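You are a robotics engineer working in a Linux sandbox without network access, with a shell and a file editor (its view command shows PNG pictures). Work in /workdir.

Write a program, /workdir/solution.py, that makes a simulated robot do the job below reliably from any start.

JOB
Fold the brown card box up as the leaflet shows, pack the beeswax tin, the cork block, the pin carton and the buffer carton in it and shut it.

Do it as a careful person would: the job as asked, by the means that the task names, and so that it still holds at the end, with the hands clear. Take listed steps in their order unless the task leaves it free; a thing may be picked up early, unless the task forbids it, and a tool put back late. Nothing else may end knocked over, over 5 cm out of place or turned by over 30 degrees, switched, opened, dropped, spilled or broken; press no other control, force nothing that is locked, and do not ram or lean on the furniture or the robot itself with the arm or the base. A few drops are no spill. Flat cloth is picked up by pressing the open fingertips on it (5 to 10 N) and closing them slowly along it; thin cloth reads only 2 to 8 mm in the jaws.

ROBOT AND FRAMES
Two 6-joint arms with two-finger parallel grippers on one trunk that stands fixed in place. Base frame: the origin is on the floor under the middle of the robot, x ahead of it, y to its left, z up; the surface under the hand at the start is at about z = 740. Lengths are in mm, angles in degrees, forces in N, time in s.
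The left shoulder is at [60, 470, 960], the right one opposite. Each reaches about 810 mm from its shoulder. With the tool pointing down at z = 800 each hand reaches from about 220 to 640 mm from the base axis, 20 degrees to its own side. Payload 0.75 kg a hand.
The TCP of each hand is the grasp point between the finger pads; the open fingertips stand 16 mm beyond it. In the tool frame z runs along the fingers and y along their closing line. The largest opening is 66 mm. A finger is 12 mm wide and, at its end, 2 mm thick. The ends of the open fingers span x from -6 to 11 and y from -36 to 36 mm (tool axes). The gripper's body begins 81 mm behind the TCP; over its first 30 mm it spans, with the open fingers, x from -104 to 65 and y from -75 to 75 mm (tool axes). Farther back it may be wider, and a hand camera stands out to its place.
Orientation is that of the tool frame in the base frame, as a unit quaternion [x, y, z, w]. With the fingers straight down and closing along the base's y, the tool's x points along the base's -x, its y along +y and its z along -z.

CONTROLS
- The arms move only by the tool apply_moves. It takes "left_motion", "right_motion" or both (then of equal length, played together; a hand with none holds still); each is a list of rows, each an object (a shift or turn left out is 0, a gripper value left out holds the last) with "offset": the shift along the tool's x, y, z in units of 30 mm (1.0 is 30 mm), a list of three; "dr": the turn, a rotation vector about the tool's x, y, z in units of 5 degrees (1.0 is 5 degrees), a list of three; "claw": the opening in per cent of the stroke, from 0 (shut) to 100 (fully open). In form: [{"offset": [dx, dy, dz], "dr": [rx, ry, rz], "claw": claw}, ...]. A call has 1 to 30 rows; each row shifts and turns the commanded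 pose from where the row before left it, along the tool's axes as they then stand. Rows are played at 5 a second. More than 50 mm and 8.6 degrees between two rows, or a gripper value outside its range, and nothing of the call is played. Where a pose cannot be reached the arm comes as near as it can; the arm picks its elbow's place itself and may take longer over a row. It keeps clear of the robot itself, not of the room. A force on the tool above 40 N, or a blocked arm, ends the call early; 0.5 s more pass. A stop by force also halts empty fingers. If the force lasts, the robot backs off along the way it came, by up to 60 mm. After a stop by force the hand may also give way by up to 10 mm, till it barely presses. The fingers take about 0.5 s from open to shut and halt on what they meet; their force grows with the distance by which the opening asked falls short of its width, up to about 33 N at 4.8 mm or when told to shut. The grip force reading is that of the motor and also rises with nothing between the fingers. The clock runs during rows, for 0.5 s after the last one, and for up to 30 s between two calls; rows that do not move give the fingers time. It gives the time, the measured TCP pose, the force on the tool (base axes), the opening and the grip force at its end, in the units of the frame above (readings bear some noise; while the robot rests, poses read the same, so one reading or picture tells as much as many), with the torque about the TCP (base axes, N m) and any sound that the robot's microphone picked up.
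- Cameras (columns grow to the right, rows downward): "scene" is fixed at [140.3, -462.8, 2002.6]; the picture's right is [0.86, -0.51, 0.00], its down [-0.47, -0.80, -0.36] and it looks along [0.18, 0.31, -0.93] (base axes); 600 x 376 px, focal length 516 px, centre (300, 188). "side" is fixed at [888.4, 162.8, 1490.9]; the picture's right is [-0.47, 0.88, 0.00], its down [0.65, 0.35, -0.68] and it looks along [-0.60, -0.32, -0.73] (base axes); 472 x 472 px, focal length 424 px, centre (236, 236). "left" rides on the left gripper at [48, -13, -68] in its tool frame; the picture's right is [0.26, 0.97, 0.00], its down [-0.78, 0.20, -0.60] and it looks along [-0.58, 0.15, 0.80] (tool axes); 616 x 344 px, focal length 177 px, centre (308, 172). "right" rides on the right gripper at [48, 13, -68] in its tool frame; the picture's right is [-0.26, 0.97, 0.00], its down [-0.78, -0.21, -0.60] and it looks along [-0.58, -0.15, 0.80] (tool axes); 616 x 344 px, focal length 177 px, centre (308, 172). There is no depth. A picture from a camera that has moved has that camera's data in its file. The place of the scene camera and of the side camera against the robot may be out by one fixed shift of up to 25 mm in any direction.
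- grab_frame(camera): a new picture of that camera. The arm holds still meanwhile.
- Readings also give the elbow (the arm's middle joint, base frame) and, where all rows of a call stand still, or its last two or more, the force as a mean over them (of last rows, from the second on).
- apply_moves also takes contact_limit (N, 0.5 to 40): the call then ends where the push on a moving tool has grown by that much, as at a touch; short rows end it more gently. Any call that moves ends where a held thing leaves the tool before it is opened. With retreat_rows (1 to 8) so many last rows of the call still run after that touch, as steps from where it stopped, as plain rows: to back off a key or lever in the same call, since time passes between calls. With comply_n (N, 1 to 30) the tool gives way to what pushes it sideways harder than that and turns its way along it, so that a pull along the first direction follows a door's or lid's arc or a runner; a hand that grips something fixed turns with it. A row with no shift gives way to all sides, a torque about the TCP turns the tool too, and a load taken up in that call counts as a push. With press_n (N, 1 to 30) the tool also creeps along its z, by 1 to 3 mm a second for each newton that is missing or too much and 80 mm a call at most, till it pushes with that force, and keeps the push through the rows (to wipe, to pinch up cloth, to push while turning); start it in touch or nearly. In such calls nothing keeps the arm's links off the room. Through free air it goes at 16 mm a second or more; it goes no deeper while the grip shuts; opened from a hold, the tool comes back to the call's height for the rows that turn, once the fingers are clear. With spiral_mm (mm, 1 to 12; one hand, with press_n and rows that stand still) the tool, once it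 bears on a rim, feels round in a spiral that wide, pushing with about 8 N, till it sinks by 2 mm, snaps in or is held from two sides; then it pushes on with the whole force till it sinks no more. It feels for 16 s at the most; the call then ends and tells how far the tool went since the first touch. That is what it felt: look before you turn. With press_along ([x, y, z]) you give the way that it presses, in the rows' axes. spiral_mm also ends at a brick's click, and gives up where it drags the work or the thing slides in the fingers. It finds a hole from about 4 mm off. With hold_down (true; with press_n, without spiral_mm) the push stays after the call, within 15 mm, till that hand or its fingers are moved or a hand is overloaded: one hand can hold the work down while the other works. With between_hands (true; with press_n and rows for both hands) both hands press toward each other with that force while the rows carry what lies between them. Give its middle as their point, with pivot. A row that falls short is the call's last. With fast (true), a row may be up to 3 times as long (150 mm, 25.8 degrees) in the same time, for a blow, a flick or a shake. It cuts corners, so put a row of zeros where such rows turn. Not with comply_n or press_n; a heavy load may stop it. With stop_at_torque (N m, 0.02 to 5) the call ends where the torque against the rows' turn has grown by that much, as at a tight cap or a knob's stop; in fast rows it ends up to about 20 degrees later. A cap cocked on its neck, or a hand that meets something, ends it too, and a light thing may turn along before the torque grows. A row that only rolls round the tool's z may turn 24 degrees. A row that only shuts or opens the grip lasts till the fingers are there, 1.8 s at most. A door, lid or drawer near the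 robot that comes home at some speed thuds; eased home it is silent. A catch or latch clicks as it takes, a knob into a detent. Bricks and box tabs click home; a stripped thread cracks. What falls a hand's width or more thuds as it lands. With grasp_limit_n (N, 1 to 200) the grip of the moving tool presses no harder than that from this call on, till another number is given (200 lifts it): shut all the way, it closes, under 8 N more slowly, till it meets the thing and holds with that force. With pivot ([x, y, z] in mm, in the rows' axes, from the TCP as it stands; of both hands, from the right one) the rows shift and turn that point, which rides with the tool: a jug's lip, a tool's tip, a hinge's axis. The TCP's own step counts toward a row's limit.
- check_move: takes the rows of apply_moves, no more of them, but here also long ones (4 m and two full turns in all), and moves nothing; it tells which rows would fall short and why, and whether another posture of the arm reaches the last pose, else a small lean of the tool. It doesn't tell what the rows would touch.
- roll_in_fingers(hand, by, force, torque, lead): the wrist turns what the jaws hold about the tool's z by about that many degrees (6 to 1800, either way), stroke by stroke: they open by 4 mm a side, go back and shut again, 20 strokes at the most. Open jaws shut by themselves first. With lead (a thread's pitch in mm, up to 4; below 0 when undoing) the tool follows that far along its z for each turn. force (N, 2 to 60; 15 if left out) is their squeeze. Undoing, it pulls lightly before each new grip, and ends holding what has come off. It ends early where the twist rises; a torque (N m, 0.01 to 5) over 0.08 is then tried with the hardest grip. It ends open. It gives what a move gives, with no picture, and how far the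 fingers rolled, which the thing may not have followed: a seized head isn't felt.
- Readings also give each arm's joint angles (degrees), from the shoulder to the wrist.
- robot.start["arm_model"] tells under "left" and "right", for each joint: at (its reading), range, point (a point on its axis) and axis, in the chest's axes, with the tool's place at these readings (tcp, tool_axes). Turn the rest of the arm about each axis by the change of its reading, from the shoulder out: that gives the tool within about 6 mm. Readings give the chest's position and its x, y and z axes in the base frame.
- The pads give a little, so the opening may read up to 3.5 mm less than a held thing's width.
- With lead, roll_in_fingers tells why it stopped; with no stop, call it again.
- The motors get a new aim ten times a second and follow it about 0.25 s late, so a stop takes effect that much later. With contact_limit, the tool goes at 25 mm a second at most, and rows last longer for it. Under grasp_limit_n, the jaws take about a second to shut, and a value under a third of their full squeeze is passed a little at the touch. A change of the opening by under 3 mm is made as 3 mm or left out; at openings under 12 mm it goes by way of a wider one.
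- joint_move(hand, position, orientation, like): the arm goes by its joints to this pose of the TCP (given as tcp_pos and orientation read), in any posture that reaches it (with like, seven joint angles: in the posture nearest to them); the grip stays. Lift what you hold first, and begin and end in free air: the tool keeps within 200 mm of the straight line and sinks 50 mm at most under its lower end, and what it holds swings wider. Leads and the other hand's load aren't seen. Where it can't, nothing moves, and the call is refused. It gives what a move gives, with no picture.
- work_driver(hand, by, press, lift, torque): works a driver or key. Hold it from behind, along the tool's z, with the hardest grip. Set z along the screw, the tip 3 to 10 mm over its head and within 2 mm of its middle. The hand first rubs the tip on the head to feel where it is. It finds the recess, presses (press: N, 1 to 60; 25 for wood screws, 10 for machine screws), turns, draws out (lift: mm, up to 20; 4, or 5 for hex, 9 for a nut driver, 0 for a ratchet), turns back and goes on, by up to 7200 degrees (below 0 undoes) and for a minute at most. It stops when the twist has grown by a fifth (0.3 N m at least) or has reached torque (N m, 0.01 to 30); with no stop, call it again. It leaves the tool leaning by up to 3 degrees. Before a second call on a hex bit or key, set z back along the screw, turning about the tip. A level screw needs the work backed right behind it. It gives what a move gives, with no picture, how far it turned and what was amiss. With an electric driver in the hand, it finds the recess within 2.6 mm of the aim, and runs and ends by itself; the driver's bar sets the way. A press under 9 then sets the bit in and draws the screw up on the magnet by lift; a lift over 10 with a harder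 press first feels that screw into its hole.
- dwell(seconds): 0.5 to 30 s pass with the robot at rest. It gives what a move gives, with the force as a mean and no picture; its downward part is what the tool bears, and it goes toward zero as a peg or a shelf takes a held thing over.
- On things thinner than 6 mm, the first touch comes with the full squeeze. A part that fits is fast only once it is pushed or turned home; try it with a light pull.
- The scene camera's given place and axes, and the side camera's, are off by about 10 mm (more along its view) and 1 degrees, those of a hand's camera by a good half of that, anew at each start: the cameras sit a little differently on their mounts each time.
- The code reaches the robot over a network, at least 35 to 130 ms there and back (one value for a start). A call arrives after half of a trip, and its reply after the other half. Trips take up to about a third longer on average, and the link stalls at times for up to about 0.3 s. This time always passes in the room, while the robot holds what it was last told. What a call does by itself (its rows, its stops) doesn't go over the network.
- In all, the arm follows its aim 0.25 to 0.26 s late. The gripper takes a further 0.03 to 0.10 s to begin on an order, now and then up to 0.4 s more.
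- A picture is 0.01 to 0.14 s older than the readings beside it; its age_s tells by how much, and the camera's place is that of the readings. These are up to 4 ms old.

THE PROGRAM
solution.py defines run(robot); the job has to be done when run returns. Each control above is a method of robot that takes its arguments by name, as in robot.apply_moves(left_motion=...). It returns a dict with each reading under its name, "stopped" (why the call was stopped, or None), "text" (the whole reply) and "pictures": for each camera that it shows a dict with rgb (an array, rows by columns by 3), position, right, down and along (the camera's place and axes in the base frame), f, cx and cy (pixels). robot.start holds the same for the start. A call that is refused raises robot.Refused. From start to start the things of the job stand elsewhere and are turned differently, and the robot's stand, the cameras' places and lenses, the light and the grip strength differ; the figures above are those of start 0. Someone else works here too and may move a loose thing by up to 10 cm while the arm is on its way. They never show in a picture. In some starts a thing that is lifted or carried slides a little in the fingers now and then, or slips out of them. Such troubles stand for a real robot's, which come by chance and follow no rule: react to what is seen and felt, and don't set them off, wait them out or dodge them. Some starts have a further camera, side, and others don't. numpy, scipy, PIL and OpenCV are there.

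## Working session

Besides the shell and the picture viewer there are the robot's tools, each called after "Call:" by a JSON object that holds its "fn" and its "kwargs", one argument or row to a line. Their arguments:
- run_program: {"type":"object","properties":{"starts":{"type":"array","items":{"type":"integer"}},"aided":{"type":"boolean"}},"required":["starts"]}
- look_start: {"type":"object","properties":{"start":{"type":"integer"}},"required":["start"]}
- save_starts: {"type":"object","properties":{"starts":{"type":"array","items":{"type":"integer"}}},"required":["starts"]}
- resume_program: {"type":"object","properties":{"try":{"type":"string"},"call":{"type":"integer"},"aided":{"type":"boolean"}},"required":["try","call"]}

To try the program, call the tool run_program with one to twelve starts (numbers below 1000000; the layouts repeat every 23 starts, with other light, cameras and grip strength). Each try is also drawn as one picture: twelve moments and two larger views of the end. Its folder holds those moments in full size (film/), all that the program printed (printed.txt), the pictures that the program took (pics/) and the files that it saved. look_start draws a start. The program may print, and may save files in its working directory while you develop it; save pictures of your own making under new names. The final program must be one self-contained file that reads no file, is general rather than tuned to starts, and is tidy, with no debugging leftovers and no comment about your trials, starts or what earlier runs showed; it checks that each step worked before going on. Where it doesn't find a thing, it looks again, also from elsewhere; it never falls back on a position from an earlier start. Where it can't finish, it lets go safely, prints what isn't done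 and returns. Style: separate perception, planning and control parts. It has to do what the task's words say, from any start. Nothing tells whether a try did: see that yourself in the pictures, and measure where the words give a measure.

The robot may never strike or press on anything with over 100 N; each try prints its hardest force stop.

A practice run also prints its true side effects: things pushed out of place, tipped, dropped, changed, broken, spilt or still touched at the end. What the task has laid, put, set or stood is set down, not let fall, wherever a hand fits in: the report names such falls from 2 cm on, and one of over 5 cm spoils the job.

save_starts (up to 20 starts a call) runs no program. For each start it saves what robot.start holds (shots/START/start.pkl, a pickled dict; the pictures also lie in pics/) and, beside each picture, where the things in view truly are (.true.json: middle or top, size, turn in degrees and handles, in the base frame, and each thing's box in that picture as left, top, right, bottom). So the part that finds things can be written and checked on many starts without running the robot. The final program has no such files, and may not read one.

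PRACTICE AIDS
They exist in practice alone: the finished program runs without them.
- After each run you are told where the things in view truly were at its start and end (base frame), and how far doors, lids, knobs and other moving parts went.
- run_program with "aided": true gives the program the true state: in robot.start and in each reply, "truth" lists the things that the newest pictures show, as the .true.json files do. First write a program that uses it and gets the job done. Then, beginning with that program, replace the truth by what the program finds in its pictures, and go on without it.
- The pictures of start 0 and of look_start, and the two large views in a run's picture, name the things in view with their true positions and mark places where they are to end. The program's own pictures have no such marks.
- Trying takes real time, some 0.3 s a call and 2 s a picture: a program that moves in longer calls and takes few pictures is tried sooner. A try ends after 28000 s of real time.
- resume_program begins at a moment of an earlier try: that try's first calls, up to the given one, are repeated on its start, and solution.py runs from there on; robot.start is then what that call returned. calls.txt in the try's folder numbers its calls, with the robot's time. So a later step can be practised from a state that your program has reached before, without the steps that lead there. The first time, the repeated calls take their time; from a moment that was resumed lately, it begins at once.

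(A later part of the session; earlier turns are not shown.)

```bash
cd /workdir; cat src/head.txt src/p0_base.py src/p1_model.py; sed -n 1,330p src/p2_see.py
```

```text
"""Fold the card box as its leaflet shows, pack the four goods in it and shut it.

Model       the box as hinged panels, the goods and the arms' kinematics.
Perception  fits the edges of that model to the pictures; one belief holds the
            things' places, the creases' angles and the errors of arms and cameras.
Control     turns goals for the fingertips into rows for the soft arms.
Planning    the moves of each step, in the frame of the box.
The job     does the steps in order, and looks at what has come of each.
"""
import copy
import itertools
import re
from contextlib import suppress
from dataclasses import dataclass, field, replace
from functools import partial

import cv2
import numpy as np
from scipy.ndimage import gaussian_filter1d, maximum_filter1d
from scipy.spatial import cKDTree
from scipy.spatial.transform import Rotation

HANDS = ("left", "right")
SIGN = {"left": 1, "right": -1}
OTHER = {"left": "right", "right": "left"}
EX, EY, EZ = np.eye(3)


class Failed(Exception):
    """A step could not be done."""


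def vec(*values):
    return np.array(values, float)


def unit(v):
    v = np.asarray(v, float)
    return v / max(np.linalg.norm(v), 1e-9)


def spin(rotvec):
    """Rotation matrix of a rotation vector (radians)."""
    return cv2.Rodrigues(np.asarray(rotvec, float))[0]


def rotvec_of(matrix):
    return Rotation.from_matrix(matrix).as_rotvec()


def turn(axis, degrees):
    return spin(np.radians(degrees) * unit(axis))


def sind(degrees):
    return np.sin(np.radians(degrees))


def cosd(degrees):
    return np.cos(np.radians(degrees))


def wrap(degrees, period=360.0):
    return (degrees + period / 2) % period - period / 2
from p0_base import *

# ----------------------------------------------------------------------------
# The box. Its frame lies on the table under the middle of the base, with X
# toward the lid, Y to the left and Z up.
# ----------------------------------------------------------------------------

TABLE = 740.0
CARD = 3.0


@dataclass
class Panel:
    parent: str
    hinge: np.ndarray       # a point on its crease
    out: np.ndarray         # from the crease toward the free edge, when flat
    outline: np.ndarray

    def __post_init__(self):
        self.axis = np.cross(self.out, EZ)


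def make_panels():
    panels = {}

    def add(name, parent, hinge, out, outline):
        panels[name] = Panel(parent, vec(*hinge, CARD / 2), out, np.array(outline, float))

    def strip(x0, y0, x1, y1):
        return [(x0, -y0), (x1, -y1), (x1, y1), (x0, y0)]

    add("base", "", (0, 0), EX, strip(-61.5, 106.5, 61.5, 106.5))
    add("front wall", "base", (-61.5, 0), -EX, strip(-61.5, 106.5, -104.6, 106.5))
    add("wall top", "front wall", (-104.6, 0), -EX, strip(-104.6, 104, -111.1, 104))
    add("inner wall", "wall top", (-111.1, 0), -EX, strip(-111.1, 103.5, -150.5, 100))
    add("back wall", "base", (61.5, 0), EX, strip(61.5, 105.5, 104.7, 105.5))
    add("lid", "back wall", (104.7, 0), EX, strip(104.7, 102, 217.5, 102))
    add("flap", "lid", (217.5, 0), EX, strip(217.5, 96, 252.5, 85.5))
    for hand, s in SIGN.items():
        side, flip = hand + " side", vec(1, s)
        add(side, "base", (0, s * 106.5), s * EY, flip * [
            (-58.3, 106.5), (58.3, 106.5), (58.3, 149.7), (-58.3, 149.7)])
        add(hand + " front ear", side, (-58.3, s * 128), -EX, flip * [
            (-58.3, 109.5), (-58.3, 147.6), (-94, 147.6), (-112.5, 138), (-112.5, 109.5)])
        add(hand + " back ear", side, (58.3, s * 128), EX, flip * [
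            (58.3, 110), (58.3, 147.6), (90, 147.6), (109, 137.5), (109, 110)])
        add(hand + " wing", "lid", (160, s * 102), s * EY, flip * [
            (110, 102), (119, 117.5), (150, 137), (198, 137), (211, 102)])
    return panels


def make_lines():
    """Cut edges (panel, ends, outward normal) and creases (ends) of the flat blank."""
    creases = {}
    for name, panel in PANELS.items():
        ends = panel.outline[np.abs((panel.outline - panel.hinge[:2]) @ panel.out[:2]) < 0.1]
        if panel.parent:
            creases[name] = np.insert(ends, 2, CARD / 2, axis=1)
    cuts = []
    for name, panel in PANELS.items():
        joined = [creases[n] for n in creases if name in (n, PANELS[n].parent)]
        slots = [np.array([(x, s * y) for x, y in SLOT]) for s in (1, -1) if name == "base"]
        for outline in [panel.outline] + slots:
            for start, end in zip(outline, np.roll(outline, -1, 0)):
                outward = unit((end - start)[::-1] * [1, -1])
                outward *= np.sign(outward @ (start - outline.mean(0))) * (1 if outline is panel.outline else -1)
                if not any(np.abs((ends[:, :2] - start) @ outward).max() < 0.1 for ends in joined):
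                    cuts.append((name, start, end, outward))
    return cuts, creases


PANELS = make_panels()
SLOT = [(-57.5, 40), (-52.5, 40), (-52.5, 76), (-57.5, 76)]
CUTS, CREASES = make_lines()
LATCHED = {"front wall": 89.5, "wall top": 83, "inner wall": 96, "left side": 89, "right side": 89,
           "left front ear": 89.5, "right front ear": 89.5}      # once the inner wall's tabs are home


def beyond(name):
    """A panel and all that hang on it."""
    return [name] + [n for child, panel in PANELS.items() if panel.parent == name for n in beyond(child)]


def panel_frames(angles):
    """Turn and shift that carry each panel from the flat blank to its folded place."""
    frames = {"": (np.eye(3), np.zeros(3))}
    for name, panel in PANELS.items():
        rot, shift = frames[panel.parent]
        fold = turn(panel.axis, angles.get(name, 0.0))
        frames[name] = rot @ fold, shift + rot @ (panel.hinge - fold @ panel.hinge)
    return frames


@dataclass
class Box:
    """Where the box is and how far each crease is folded. The root panel lies on the table."""
    origin: np.ndarray
    heading: float
    angles: dict = field(default_factory=lambda: dict.fromkeys(CREASES, 0.0))
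    root: str = "base"

    @property
    def rot(self):
        return turn(EZ, self.heading)

    def frames(self):
        frames = panel_frames(self.angles)
        rot = self.rot @ frames[self.root][0].T
        shift = self.origin - rot @ frames[self.root][1]
        return {name: (rot @ frames[name][0], rot @ frames[name][1] + shift) for name in PANELS}


# ----------------------------------------------------------------------------
# The goods and the arms
# ----------------------------------------------------------------------------

BOARD = 9.0         # thickness of the boards that the goods lie on
TIP = 16.0          # fingertips beyond the TCP
STROKE = 66.0       # largest opening
JOINTS = [0, 1, 3, 4, 5, 6]
BODY = np.array([(x, s * y, z) for x, y, z in ((37, 77, -87), (-37, 77, -87), (65, 25, -86), (-105, 22, -103))
                 for s in (1, -1)])                 # the gripper's low corners, from between the fingertips
STAND_EDGE = vec(180, 0, 850)                       # the top front edge of the robot's stand


def rectangle(length, width):
    return np.array([(-1, -1), (1, -1), (1, 1), (-1, 1)]) * vec(length, width) / 2


def circle(diameter):
    return np.array([(cosd(a), sind(a)) for a in range(0, 360, 20)]) * diameter / 2


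@dataclass
class Item:
    hand: str
    colour: str
    width: float            # between the fingers
    outline: np.ndarray
    label: np.ndarray = None
    height: float = 18.0

    @property
    def round(self):
        return len(self.outline) > 4

    def fallen(self):
        """The item as it may look after a fall: its underside, bare metal or without a label, or a long side up."""
        if self.round:
            return [replace(self, colour="white", label=self.outline)]
        outline = rectangle(np.ptp(self.outline[:, 0]), self.height)
        return [replace(self, label=None), Item(self.hand, self.colour, self.height, outline, height=self.width)]


ITEMS = {"beeswax tin": Item("left", "yellow", 51, circle(51), circle(46)),
         "cork block": Item("left", "brown", 36, rectangle(56, 36)),
         "pin carton": Item("right", "blue", 36, rectangle(56, 36), rectangle(48.5, 23.5)),
         "buffer carton": Item("right", "green", 36, rectangle(56, 36), rectangle(48.5, 23.5))}


class Chain:
    """Kinematics of one arm, up to the middle between the fingertips."""

    def __init__(self, model, chest):
        self.rest = np.radians(np.array(model["at"])[JOINTS])
        self.limits = np.radians(np.array(model["range"])[JOINTS])
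        self.points = np.array(model["point"])[JOINTS] + chest
        self.axes = np.array([unit(a) for a in np.array(model["axis"])[JOINTS]])
        self.tool = Rotation.from_matrix(np.array(model["tool_axes"]).T).as_matrix()
        self.tip = np.array(model["tcp"]) + chest + TIP * self.tool[:, 2]

    def forward(self, q):
        """Tip, tool axes and Jacobian at the joint angles q."""
        rot, shift = np.eye(3), np.zeros(3)
        points, axes = np.zeros((6, 3)), np.zeros((6, 3))
        for i in range(6):
            points[i], axes[i] = rot @ self.points[i] + shift, rot @ self.axes[i]
            rot = rot @ spin(self.axes[i] * (q[i] - self.rest[i]))
            shift = points[i] - rot @ self.points[i]
        tip = rot @ self.tip + shift
        return tip, rot @ self.tool, np.vstack([np.cross(axes, tip - points).T, axes.T])

    def inverse(self, tip, rot, q):
        """Joint angles near q for a pose, and by how much they miss it."""
        weight = vec(1, 1, 1, 200, 200, 200)
        for _ in range(60):
            at, axes, jac = self.forward(q)
            miss = weight * np.r_[tip - at, rotvec_of(rot @ axes.T)]
            if np.linalg.norm(miss) < 0.02:
                break
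            jac = jac * weight[:, None]
            step = np.linalg.solve(jac.T @ jac + 25 * np.eye(6), jac.T @ miss)
            q = np.clip(q + step / max(1, np.abs(step).max() / 0.3), *self.limits.T)
        return q, np.linalg.norm(miss)

    def posture(self, tip, rot):
        """Joint angles for a pose with the elbow up and the wrist unflipped, and by how much they miss it."""
        q = self.rest * [1, 1, 1, 1, 1, 0]
        q[0] = self.bearing(tip)
        swing = self.forward(q)[1].T @ rot
        roll = np.arctan2(swing[1, 0] - swing[0, 1], swing[0, 0] + swing[1, 1])
        q[5] = roll * np.sign(self.axes[5] @ self.tool[:, 2])
        tries = (self.inverse(tip, rot, q + [0, 0, 0, 0, 0, turns]) for turns in (0, -np.sign(q[5]) * np.pi))
        first = next(tries)
        return first if first[1] < 1 else min(first, *tries, key=lambda found: found[1])

    def bearing(self, tip):
        """The angle of the first joint at which the arm points at a place."""
        now, wanted = (np.arctan2(*(point - self.points[0])[1::-1]) for point in (self.tip, tip))
        return self.rest[0] + (wanted - now) * np.sign(self.axes[0][2])
from p1_model import *

# ----------------------------------------------------------------------------
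# Perception: pictures
# ----------------------------------------------------------------------------

NEUTRAL = 0.25      # edge strength that speaks neither for nor against a fit
GOOD_FIT, GOOD_ITEM_FIT, CLEAR_ITEM_FIT = 0.45, 0.48, 0.57
PIECE = 14.0        # pixels of an edge that are judged together
STEP, BAND, FLUTES = range(3)   # how an edge shows: sharp, as a crease in flat card, or as a cut across the flutes


def blur(image, sigma):
    return cv2.GaussianBlur(image, (0, 0), sigma)


def disc(radius):
    return cv2.getStructuringElement(cv2.MORPH_ELLIPSE, (2 * radius + 1, 2 * radius + 1))


def large_parts(mask, least):
    _, labels, stats, _ = cv2.connectedComponentsWithStats(mask.astype(np.uint8))
    return (stats[labels, cv2.CC_STAT_AREA] >= least) & (labels > 0)


class View:
    """A picture and the camera that took it."""

    def __init__(self, picture):
        self.rgb = np.asarray(picture["rgb"])
        self.position = np.array(picture["position"], float)
        axes = np.array([picture[key] for key in ("right", "down", "along")])
        self.axes = Rotation.from_matrix(axes.T).as_matrix()
        self.f = picture["f"]
        self.centre = vec(picture["cx"], picture["cy"]) - 0.5
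        self.size = np.array(self.rgb.shape[1::-1])
        self.planes = colour_planes(self.rgb)

    def moved(self, shift, rot, pivot):
        """The same picture from a camera that is turned about a pivot and shifted."""
        view = copy.copy(self)
        view.position = pivot + shift + rot @ (self.position - pivot)
        view.axes = rot @ self.axes
        return view

    def local(self, points):
        return (points - self.position) @ self.axes

    def pixels(self, local):
        return self.centre + self.f * local[..., :2] / np.maximum(local[..., 2:], 5)

    def project(self, points):
        return self.pixels(self.local(points))

    def from_above(self, centre, half, z, cell):
        """Points of a level rectangle, their colours, and where those show no robot."""
        xs, ys = (np.arange(c - h, c + h, cell) for c, h in zip(centre, half))
        points = np.stack(np.meshgrid(xs, ys, [z]), -1)[:, :, 0]
        pixels = self.project(points).astype(np.float32)
        colours = cv2.remap(self.rgb, pixels, None, cv2.INTER_LINEAR).astype(np.float32)
        return points, colours, cv2.remap(self.planes[..., 3], pixels, None, cv2.INTER_LINEAR) > 0.5


def robot_mask(rgb):
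    """The black and grey parts of the robot."""
    smooth = blur(rgb.astype(np.float32), 1.0)
    value = smooth.max(2) / np.percentile(smooth[..., 0], 90)
    grey = smooth[..., 2] > 0.78 * smooth[..., 0]
    vivid = smooth.max(2) > 1.7 * smooth[..., 0] + 12
    dark = (((value < 0.24) | (grey & (value < 0.46))) & ~vivid).astype(np.uint8)
    core = cv2.morphologyEx(dark, cv2.MORPH_OPEN, disc(3))
    robot = large_parts(core, 900).astype(np.uint8)
    for _ in range(4):
        robot = cv2.dilate(robot, disc(2)) & dark
    return cv2.dilate(robot, disc(2)) > 0


def colour_planes(rgb):
    """Lightness, a tint that is lower on card than on wood, warmth, and what is not robot."""
    red, green, blue = cv2.split(np.log(blur(rgb.astype(np.float32), 0.5) + 10))
    free = ~robot_mask(rgb)
    return np.dstack([(red + green + blue) / 3, red - 1.7 * green + 0.7 * blue, red - blue,
                      free.astype(np.float32)])


def finger_corner(rgb, near, toward):
    """The pixel of a dark fingertip that lies farthest in a direction."""
    u, v = np.round(near).astype(int) - 30
    patch = cv2.resize(rgb[v:v + 60, u:u + 60, 0], None, fx=4, fy=4, interpolation=cv2.INTER_CUBIC)
    dark = patch <= np.percentile(patch, [5, 70]).mean()
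    _, labels, stats, _ = cv2.connectedComponentsWithStats(dark.astype(np.uint8))
    pixels = np.argwhere(labels == 1 + stats[1:, cv2.CC_STAT_AREA].argmax())[:, ::-1]
    return (pixels[(pixels @ toward).argmax()] + 0.5) / 4 - 0.5 + [u, v]


def colour_masks(colours):
    """Where a picture of the table shows each colour, after the wood's usual one."""
    red, green, blue = cv2.split(np.log(blur(colours, 0.7) + 10))
    warmth, greenness = red - blue, green - red
    wooden = (warmth > 0.15) & (red > 4.4)
    wood = np.median(warmth[wooden]) if wooden.any() else 0.5
    masks = {"yellow": (green - 0.65 * red - 0.35 * blue > 0.1) & (warmth > 0.25) & (greenness < 0.15),
             "blue": (warmth < -0.35) & (blue - green > 0.1),
             "green": (greenness > 0.22) & (green - blue > 0.08)}
    masks["brown"] = (warmth > 0.55 * wood) & ~masks["yellow"]
    masks["white"] = (warmth < 0.5 * wood) & (green > np.percentile(green, 80) - 0.12)
    return masks


def obstacles(view):
    """Points on the rims of what lies on the table besides the card. Glare is as cool in colour, but has no rim."""
    points, colours, free = view.from_above((470, -50), (270, 400), TABLE + BOARD / 2, 3.0)
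    red, _, blue = cv2.split(np.log(blur(colours, 0.7) + 10))
    warmth = red - blue
    cool = ((warmth < np.median(warmth[free]) - 0.17) & free).astype(np.uint8)
    rims = cv2.morphologyEx(warmth, cv2.MORPH_GRADIENT, disc(2)) > 0.16
    return points[large_parts(large_parts(cv2.morphologyEx(cool, cv2.MORPH_OPEN, disc(1)), 250) & rims, 30)]


def item_guesses(view, item, centre, half, top):
    """Likely places and headings of an item, by its colour and shape; the best first."""
    cell = 2.0
    points, colours, free = view.from_above(centre, half, top, cell)
    masks = colour_masks(colours)
    coloured = (masks[item.colour] & free).astype(np.float32)
    around = np.where(free, coloured, 0.5 * (item.colour == "brown")).astype(np.float32)
    filling = (masks["white"] & free).astype(np.float32)
    grid = cell * np.stack(np.meshgrid(*2 * [np.arange(-25, 26)]), -1).reshape(-1, 2)
    headings, scores = np.arange(0, 10 if item.round else 180, 10), []

    def share(mask, region):
        return cv2.filter2D(mask, -1, (region / region.sum()).reshape(51, 51), borderType=cv2.BORDER_REPLICATE)

    for heading in headings:
        local = grid @ turn(EZ, heading)[:2, :2]
        top, near, far = (inside(item.outline + m * np.sign(item.outline) * (0.7 if item.round else 1), local)
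                          for m in (0, 6, 13))
        if item.label is not None and not item.round:
            label = inside(item.label, local)
            score = 0.8 * share(coloured, top & ~label) + 0.2 * share(filling, label)
        else:
            score = share(coloured, top)
        scores.append(score - share(around, far & ~near))
    best, heading = np.max(scores, 0), headings[np.argmax(scores, 0)]
    peaks = np.argwhere((best == cv2.dilate(best, disc(10))) & (best > 0.25))
    peaks = sorted(map(tuple, peaks), key=lambda p: -best[p])[:3]
    return [vec(*points[p][:2], heading[p]) for p in peaks]


# ----------------------------------------------------------------------------
# Perception: fitting the edges of a model to pictures
# ----------------------------------------------------------------------------

@dataclass
class Edges:
    """Pieces of the edges of a model, and how the unknowns move them."""
    points: np.ndarray
    along: np.ndarray
    kinds: np.ndarray
    weights: np.ndarray
    parts: np.ndarray
    motion: np.ndarray = None   # by piece, axis and unknown

    @classmethod
    def of_lines(cls, lines, view):
        """Cut lines (start, end, kind, weight, part) into pieces."""
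        starts, ends, kinds, weights, parts = map(np.array, zip(*lines))
        distance = np.linalg.norm((starts + ends) / 2 - view.position, axis=1)
        length = np.minimum(PIECE * distance / view.f, 25)
        counts = (np.linalg.norm(ends - starts, axis=1) / length).astype(int) + 1
        line = np.repeat(np.arange(len(lines)), counts)
        along = ((ends - starts) / counts[:, None])[line]
        steps = np.concatenate([np.arange(count) + 0.5 for count in counts])
        return cls(starts[line] + steps[:, None] * along, along, kinds[line], weights[line], parts[line])

    def take(self, chosen):
        return Edges(*(values[chosen] for values in vars(self).values()))


def swing(points, pivot, axis):
    """Motion of points for each degree of a turn."""
    return np.radians(np.cross(axis, points - pivot))


def slides(points, pivot):
    """Motion of points with a thing's x, y and heading."""
    return [np.tile(EX, (len(points), 1)), np.tile(EY, (len(points), 1)), swing(points, pivot, EZ)]


def inside(outline, points):
    """Which points lie in a convex outline."""
    sides = np.roll(outline, -1, 0) - outline
    offsets = points[:, None, :2] - outline
    turns = sides[:, 0] * offsets[..., 1] - sides[:, 1] * offsets[..., 0]
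    return (turns > 0).all(1) | (turns < 0).all(1)


def unhidden(edges, frames, view):
    """Which pieces no panel of the box hides."""
    seen = np.ones(len(edges.points), bool)
    for name, (rot, shift) in frames.items():
        local, eye = (edges.points - shift) @ rot, (view.position - shift) @ rot
        height, eye_height = local[:, 2] - CARD / 2, eye[2] - CARD / 2
        behind = (height * np.sign(eye_height) < -1.2) & (edges.parts != name)
        share = (height / (height - eye_height + 1e-9))[behind, None]
        seen[behind] &= ~inside(PANELS[name].outline, local[behind] + share * (eye - local[behind]))
    seen[0] |= not seen.any()
    return seen


def box_edges(box, view):
    """Visible edges of the box, moved by its x, y and heading and by each crease."""
    frames = box.frames()
    eyes = {name: (view.position - shift) @ rot for name, (rot, shift) in frames.items()}
    lines = []

    def add(name, start, end, kind=STEP, weight=1.0):
        rot, shift = frames[name]
        lines.append((rot @ start + shift, rot @ end + shift, kind, weight, name))

    for name, start, end, outward in CUTS:
        sight = eyes[name] - np.append((start + end) / 2, 0)
        face = CARD * view.f * (sight[:2] @ outward) / (sight @ sight)      # pixels that the cut is wide
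        if face > 0.8 and abs(outward[1]) > 0.6:
            add(name, np.append(start, CARD / 2), np.append(end, CARD / 2), FLUTES, min(face, 2.5))
        for z, in_view in ((CARD, eyes[name][2] > CARD), (0, eyes[name][2] < 0)):
            if in_view or face > 0:
                add(name, np.append(start, z), np.append(end, z))
    for name, (start, end) in CREASES.items():
        panel, angle = PANELS[name], box.angles[name]
        corner = CARD / 2 * (EZ + np.tan(np.radians(min(angle, 110) / 2)) * panel.out)
        side = 1 if min(eyes[name][2], eyes[panel.parent][2]) > CARD else -0.7
        add(name, start + side * corner, end + side * corner, BAND if angle < 15 else STEP)
    edges = Edges.of_lines(lines, view)
    motion = slides(edges.points, box.origin)
    for name in CREASES:
        (rot, shift), panel = frames[name], PANELS[name]
        carried = np.isin(edges.parts, beyond(name)) - float(box.root in beyond(name))
        motion.append(carried[:, None] * swing(edges.points, rot @ panel.hinge + shift, rot @ panel.axis))
    return replace(edges, motion=np.stack(motion, -1)).take(unhidden(edges, frames, view))


def item_edges(name, item, place, box, view):
    """Visible edges of an item, moved by its x, y, heading and the height of its top."""
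    rot, top = turn(EZ, place[2]), place[[0, 1, 3]]
    lines = []
    for outline in (item.outline, item.label):
        corners = np.insert(outline, 2, 0, axis=1) @ rot.T + top if outline is not None else []
        for start, end in zip(corners, np.roll(corners, -1, 0)):
            if outline is item.label or not item.round:
                lines.append((start, end, STEP, 1.0, name))
            if outline is item.outline and (view.position - start) @ np.cross(end - start, EZ) > 0:
                lines.append((start - item.height * EZ, end - item.height * EZ, STEP, 1.0, name))
    edges = Edges.of_lines(lines, view)
    motion = slides(edges.points, top) + [np.tile(EZ, (len(edges.points), 1))]
    return replace(edges, motion=np.stack(motion, -1)).take(unhidden(edges, box.frames(), view))


def smooth(profiles, sigma, order=0):
    return gaussian_filter1d(profiles, sigma, axis=1, order=order, mode="nearest")


def step_strength(light, tint, warmth):
    """How much of a sharp edge there is along each profile (0 to 1)."""
    trust = np.clip(np.exp(light) / 130, 0, 1)
    slope = np.sqrt(np.gradient(light, axis=1) ** 2 + (6 * trust * smooth(tint, 1.3, 1)) ** 2
                    + (0.7 * trust * smooth(warmth, 0.8, 1)) ** 2)
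    around = smooth(slope, 4)
    peak = np.maximum(slope - 0.85 * around, 0)
    return peak / (peak + 0.008 + 0.35 * around)


def band_strength(light, tint, widths):
    """How much of a soft dark band of a given width there is along each profile."""
    depth = np.zeros_like(light)
    sigmas = vec(1.2, 2.0, 3.2)
    nearest = np.abs(np.log(sigmas / widths[:, None])).argmin(1)
    for i, sigma in enumerate(sigmas):
        level = smooth((light - 1.5 * tint)[nearest == i], 0.6 * sigma)
        away = int(2.2 * sigma + 0.5)
        sides = np.roll(level, away, 1) - level, np.roll(level, -away, 1) - level
        depth[nearest == i] = np.maximum(np.minimum(*sides) + 0.3 * np.maximum(*sides), 0)
    return depth ** 2 / (depth ** 2 + 0.045 ** 2)


def flute_strength(strips):
    """How much of a narrow dashed line there is across each strip of lightness."""
    ripple = np.abs(np.diff(strips, axis=1)).mean(1)
    peak = np.maximum(ripple - smooth(ripple, 4), 0)
    return peak ** 2 / (peak ** 2 + 0.035 ** 2)


def crowding(pixels, normals, length, fluted):
    """How many pieces like it lie on each piece in the picture, itself included."""
    offsets = pixels[None] - pixels[:, None]
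    across = np.einsum("nka,na->nk", offsets, normals)
    along = np.sqrt(np.maximum((offsets ** 2).sum(2) - across ** 2, 0))
    overlap = np.exp(-across ** 2 / 3) * np.clip(1 - 2 * along / (length + length.T), 0, 1)
    return (overlap * (np.abs(normals @ normals.T) > 0.95) * (fluted == fluted[:, None])).sum(1).clip(1)


def profiles(view, edges, reach):
    """For each piece in view: part, weight, motion across itself, and what lies across it."""
    pixels = view.project(edges.points)
    chosen = ((pixels > -reach / 2) & (pixels < view.size + reach / 2)).all(1)
    chosen &= view.local(edges.points)[:, 2] > 25
    chosen[0] = True
    edges, pixels = edges.take(chosen), pixels[chosen]
    local = view.local(edges.points)
    piece = view.project(edges.points + edges.along / 2) - view.project(edges.points - edges.along / 2)
    length = np.linalg.norm(piece, axis=1, keepdims=True) + 1e-9
    normals = piece[:, ::-1] * [1, -1] / length
    moved = view.pixels(local + 0.01 * edges.motion.transpose(2, 0, 1) @ view.axes)
    flow = 100 * np.einsum("kna,na->nk", moved - pixels, normals)

    stretch = np.linspace(-0.44, 0.44, 9)[:, None] * (piece / length * np.clip(length, 7, 2 * PIECE))[:, None]
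    across = np.arange(-reach - 8, reach + 9)[:, None] * normals[:, None]
    grid = (pixels[:, None, None] + stretch[:, :, None] + across[:, None]).astype(np.float32)
    strips = cv2.remap(view.planes, grid.reshape(-1, grid.shape[2], 2), None, cv2.INTER_LINEAR)
    strips = strips.reshape(*grid.shape[:3], 4)
    light, tint, warmth, free = np.moveaxis(strips.mean(1), -1, 0)
    bands = band_strength(light, tint, 1.5 * view.f / np.maximum(local[:, 2], 25))
    by_kind = [step_strength(light, tint, warmth), bands, flute_strength(strips[..., 0])]
    strength = np.choose(edges.kinds[:, None], by_kind)
    seen = smooth(free, 1.0) > 0.99
    crowd = crowding(pixels, normals, length, edges.kinds == FLUTES)
    weights = edges.weights * np.minimum(length[:, 0] / PIECE, 1.3) / crowd
    return edges.parts, weights, flow, (strength * seen)[:, 8:-8], seen[:, 8:-8]
```

```bash
cd /workdir; sed -n 330,620p src/p2_see.py
```

```text
class Match:
    """The edges of a model laid over pictures, with what these show across each piece."""

    def __init__(self, scenes, reach):
        self.scenes, self.reach = scenes, reach
        self.parts, self.weights, self.flow, self.strength, self.seen = map(
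            np.concatenate, zip(*(profiles(view, edges, reach) for view, edges in scenes)))
        self.gain = (maximum_filter1d(self.strength, 2, axis=1) - NEUTRAL) * self.seen

    def read(self, table, offsets):
        columns = np.clip(offsets + self.reach + 0.5, 0, 2 * self.reach).astype(np.int32)
        return table.ravel()[columns + np.arange(len(table)) * table.shape[1]]

    def pull(self, sigma):
        """For each place on a profile: where the edge near it lies, and how sure that is."""
        peaks = self.strength ** 3
        mass = smooth(peaks, sigma) + 1e-9
        places = smooth(peaks * np.arange(-self.reach, self.reach + 1), sigma) / mass
        return places, mass / (mass + 0.06 / sigma)

    def search(self, start, sigmas, tries, rng):
        """Values of the unknowns, in units of their doubt, that fit best; the best first."""
        _, spans, ways = np.linalg.svd(self.flow * np.sqrt(self.weights)[:, None], full_matrices=False)
        ways = ways[:max(3, np.count_nonzero(spans > 1))].T
        flow, prior = self.flow @ ways, start @ ways
        pairs = (flow[:, :, None] * flow[:, None]).reshape(len(flow), -1)
        steps = 1.2 * rng.standard_normal((tries, len(prior))) - prior
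        steps[0] = 0
        for sigma in sigmas:
            places, certainty = self.pull(sigma)
            for _ in range(3):
                offsets = steps @ flow.T
                weights = self.read(certainty, offsets) * self.weights / (sigma ** 2 + 1)
                known = (weights @ pairs).reshape(-1, len(prior), len(prior)) + np.eye(len(prior))
                wanted = (weights * self.read(places, offsets)) @ flow - prior
                steps = np.linalg.solve(known, wanted[..., None])[..., 0]
            worth = self.read(self.gain, steps @ flow.T) @ self.weights - 0.5 * ((steps + prior) ** 2).sum(1)
            steps = steps[np.argsort(-worth)[:max(len(steps) // 2, 1)]]
        best = steps[:1]
        for step in steps:
            if len(best) < 4 and np.abs((best - step) @ flow.T).max(1).min() > 5:
                best = np.vstack([best, step])
        return (best + prior) @ ways.T

    def worth(self):
        return self.gain[:, self.reach] @ self.weights

    def known(self):
        """Information that the pictures give about the unknowns."""
        weights = self.pull(1.0)[1][:, self.reach] * self.weights / 4
        return self.flow.T @ (self.flow * weights[:, None])

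    def support(self, parts=None):
        """Mean edge strength on some parts, and the number of their pieces in view."""
        weights = self.weights * self.seen[:, self.reach]
        if parts is not None:
            weights = weights * np.isin(self.parts, parts)
        return weights @ self.gain[:, self.reach] / (weights.sum() + 1e-6) + NEUTRAL, weights.sum()


# ----------------------------------------------------------------------------
# Perception: one estimate of the cameras, the arms' true angles and the things
# ----------------------------------------------------------------------------

JOINT_DOUBT = vec(1.0, 0.6, 0.6, 2.5, 1.8, 2.5)
HAND_MOUNT_DOUBT = vec(4, 4, 8, 0.5, 0.5, 0.5)
SCENE_MOUNT_DOUBT = vec(15, 15, 25, 1, 1, 1)
SLACK_DOUBT = vec(0.9, 0.9, 0.9, 0.3, 0.3, 0.3)     # of a hand's pose, anew in each picture
FINGER_CORNER = vec(7.6, 33.8, 0.3)                 # of an open finger, from between the tips


class Belief:
    """Named groups of unknowns: their expected values, and the covariance of all."""

    def __init__(self, sizes, root):
        ends = np.cumsum(list(sizes.values()))
        self.slots = {name: np.arange(end - size, end) for (name, size), end in zip(sizes.items(), ends)}
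        self.mean, self.cov, self.root = np.zeros(ends[-1]), 1e-4 * np.eye(ends[-1]), root
        self.items = ITEMS      # as they look, the way up they lie

    def __getitem__(self, name):
        return self.mean[self.slots[name]]

    def shifted(self, step=0.0):
        other = copy.copy(self)
        other.mean, other.cov = self.mean + step, self.cov.copy()
        return other

    def set(self, name, mean, doubt):
        slots = self.slots[name]
        self.cov[slots] = self.cov[:, slots] = 0
        self.mean[slots], self.cov[slots, slots] = mean, np.square(doubt)

    def having(self, name, mean, doubt):
        other = self.shifted()
        other.set(name, mean, doubt)
        return other

    def loosen(self, name, doubt):
        self.cov[self.slots[name], self.slots[name]] += np.square(doubt)

    def slopes(self, function):
        """Change of function(belief) with each unknown."""
        steps = 1e-3 * np.eye(len(self.mean))
        return 1e3 * (np.array([function(self.shifted(step)) for step in steps]) - function(self)).T

    def measure(self, function, seen, doubt):
        """Take in a measured value of function(belief), unless it is far from the expected one."""
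        slopes, miss = self.slopes(function), seen - function(self)
        inverse = np.linalg.inv(slopes @ self.cov @ slopes.T + doubt ** 2 * np.eye(len(miss)))
        if miss @ inverse @ miss < 25:
            gain = self.cov @ slopes.T @ inverse
            self.mean, self.cov = self.mean + gain @ miss, self.cov - gain @ slopes @ self.cov

    @property
    def latched(self):
        return self["wall top"][0] + self["inner wall"][0] > 160

    @property
    def box(self):
        x, y, heading = self["box"]
        return Box(vec(x, y, TABLE), heading, {name: self[name][0] for name in CREASES}, self.root)


def first_belief():
    cameras = {"scene mount": SCENE_MOUNT_DOUBT}
    for hand in HANDS:
        cameras.update({hand + " joints": JOINT_DOUBT, hand + " mount": HAND_MOUNT_DOUBT,
                        hand + " slack": SLACK_DOUBT})
    belief = Belief({**dict.fromkeys(cameras, 6), "box": 3, **dict.fromkeys(CREASES, 1),
                     **dict.fromkeys(ITEMS, 4)}, "base")
    for name, doubt in cameras.items():
        belief.set(name, 0, doubt)
    return belief


class Shot:
    """A picture, with the joint angles at which a hand's camera took it."""

    def __init__(self, camera, picture, chain=None, q=None):
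        self.camera, self.given, self.chain, self.q = camera, View(picture), chain, q
        self.read = chain.forward(q) if chain else None
        self.slopes = None

    def mounted(self, belief):
        view, mount = self.given, belief[self.camera + " mount"]
        return view.moved(view.axes @ mount[:3], spin(view.axes @ np.radians(mount[3:])), view.position)

    def view(self, belief):
        """The picture with the camera where it is believed to have been."""
        if not self.chain:
            return self.mounted(belief)
        tip, rot, _ = self.chain.forward(self.q + np.radians(belief[self.camera + " joints"]))
        slack = belief[self.camera + " slack"]
        return self.mounted(belief).moved(tip - self.read[0] + slack[:3],
                                          spin(np.radians(slack[3:])) @ rot @ self.read[1].T, self.read[0])

    def scene(self, belief, things):
        """The view, and the edges of the things with their motion against it for all unknowns."""
        view, box, found = self.view(belief), belief.box, []
        if self.slopes is None:
            self.slopes = belief.slopes(
                lambda b: (lambda v: np.r_[v.position, rotvec_of(v.axes @ view.axes.T)])(self.view(b)))
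        for thing in things:
            if thing == "box":
                edges, names = box_edges(box, view), ["box", *CREASES]
            else:
                edges, names = item_edges(thing, belief.items[thing], belief[thing], box, view), [thing]
            sight = (edges.points - view.position)[:, None]
            motion = -self.slopes[:3] - np.cross(self.slopes[3:].T, sight).swapaxes(1, 2)
            motion[..., np.concatenate([belief.slots[name] for name in names])] = edges.motion
            found.append(vars(replace(edges, motion=motion)).values())
        return view, Edges(*map(np.concatenate, zip(*found)))

    def finger_corners(self, belief):
        tip, rot, _ = self.read
        corners = FINGER_CORNER * [(1, -SIGN[self.camera], 1), (1, SIGN[self.camera], 1)]
        return self.mounted(belief).project(tip + corners @ rot.T).ravel()

    def find_finger_corners(self, belief):
        ways = np.array([(1, -1), (-0.2, -1)]) * [SIGN[self.camera], 1]
        expected = self.finger_corners(belief).reshape(2, 2)
        return np.concatenate([finger_corner(self.given.rgb, near, way) for near, way in zip(expected, ways)])


@dataclass
class Fit:
    belief: Belief
    worth: float
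    match: Match

    def holds_in_each_picture(self):
        return all(Match([scene], self.match.reach).support()[0] > GOOD_FIT for scene in self.match.scenes)


def fit_edges(prior, shots, things, tries=400, reach=60):
    """The belief that is left when the edges of the things are fitted to the shots."""
    prior, rng = prior.shifted(), np.random.default_rng(0)
    for hand in HANDS:
        prior.set(hand + " slack", 0, SLACK_DOUBT)
    root = np.linalg.cholesky(prior.cov + 1e-6 * np.eye(len(prior.mean)))

    def match_at(units, reach):
        scenes = [shot.scene(prior.shifted(root @ units), things) for shot in shots]
        return Match([(view, replace(edges, motion=edges.motion @ root)) for view, edges in scenes], reach)

    fits, none = [], np.zeros(len(root))
    for units in match_at(none, reach).search(none, (7, 4.5, 3, 2, 1.2), tries, rng):
        for near, sigmas in ((16, (3, 2, 1.2)), (8, (1.5, 1.0))):
            units = match_at(units, near).search(units, sigmas, 1, rng)[0]
        match = match_at(units, 4)
        fits.append(Fit(prior.shifted(root @ units), match.worth() - 0.5 * units @ units, match))
    best = max(fits, key=lambda fit: fit.worth)
    best.belief.cov = root @ np.linalg.solve(best.match.known() + np.eye(len(root)), root.T)
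    return best


def best_fit(priors, shots, things, **options):
    return max((fit_edges(prior, shots, things, **options) for prior in priors), key=lambda fit: fit.worth)


def places_by_edges(belief, shots, thing, centre, half, steps):
    """Likely places and headings of a thing in some range, by its edges alone; the best first."""
    ranked, rng, slots = [], np.random.default_rng(0), belief.slots[thing][:3]
    for place in itertools.product(*(c + s * np.arange(-(h // s), h // s + 1) for c, h, s in zip(centre, half, steps))):
        guess = belief.shifted()
        guess.mean[slots] = place
        root = np.eye(len(guess.mean))[:, slots] * steps / 2

        def match_at(units, reach):
            scenes = [shot.scene(guess.shifted(root @ units), [thing]) for shot in shots]
            return Match([(view, replace(edges, motion=edges.motion @ root)) for view, edges in scenes], reach)

        units = match_at(np.zeros(3), 30).search(np.zeros(3), (4, 2.5, 1.5), 60, rng)[0]
        ranked.append((match_at(units, 4).worth(), place + units * steps / 2))
    return [place for _, place in sorted(ranked, key=lambda entry: -entry[0])[:6]]


def find_box(belief, shots, centre, half):
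    """Look for the box, folded as believed, anywhere in a range of x, y and heading."""
    places = [place for shot in shots
              for place in places_by_edges(belief, [shot], "box", centre, half, vec(50, 50, 12))[:3]]
    return best_fit([belief.having("box", place, (10, 10, 3)) for place in places], shots, ["box"], tries=300)


def best_item_fit(fits):
    fits = [fit for fit in fits if fit and fit.match.support()[0] > GOOD_ITEM_FIT and fit.match.support()[1] > 4]
    return max(fits, key=lambda fit: fit.worth, default=None)


def item_levels(item):
    """Heights of an item's top: on a board, and on the table or in the box."""
    return TABLE + item.height + vec(BOARD, CARD / 2)


def fit_item(belief, shot, name, places):
    """Fit an item from some likely places, and again at the level of what it lies on. Gives None if it isn't there."""
    item = belief.items[name]

    def fitted(places, doubt):
        doubts = doubt + 1, doubt + 1, 0.1 if item.round else 6, doubt
        return best_item_fit(fit_edges(belief.having(name, place, doubts), [shot], [name], tries=100, reach=24)
                             for place in places)

    fit, (on_board, low_down) = fitted(places, 5), item_levels(item)
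    if fit and fit.belief[name][3] < on_board + 3:
        *place, top = fit.belief[name]
        in_box = inside(PANELS["base"].outline, (vec(*place[:2], TABLE)[None] - belief.box.origin) @ belief.box.rot)[0]
        fit = fitted([(*place, low_down if in_box or top < low_down + 1 else on_board)], 2) or fit
    return fit


def find_item(belief, shot, name, centre, half, handled):
    """Look for an item in a range of x and y; in a small one also off its board, and fallen over if it was handled."""
    def search(look, by_colour):
        on_board, low_down = item_levels(look)
        lying = belief.having(name, (0, 0, 0, on_board - 2 if by_colour else low_down), 1)
        lying.items = belief.items | {name: look}
        places = (item_guesses(shot.view(belief), look, centre, half, on_board - 2)[:1] if by_colour else
                  places_by_edges(lying, [shot], name, (*centre, 0), (*half, 75), vec(24, 24, 25)))
        return fit_item(lying, shot, name, [(*place, lying[name][3]) for place in places])

    item = ITEMS[name]
    fit = search(item, by_colour=True)
    if max(half) > 100 or fit and (not handled or fit.match.support()[0] > CLEAR_ITEM_FIT):
        return fit
    stands_out = item.colour != "brown"     # off its board a brown item is coloured like all round it
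    looks = item.fallen() if handled else [] if stands_out else [item]
    return best_item_fit([fit] + [search(look, stands_out) for look in looks])
```

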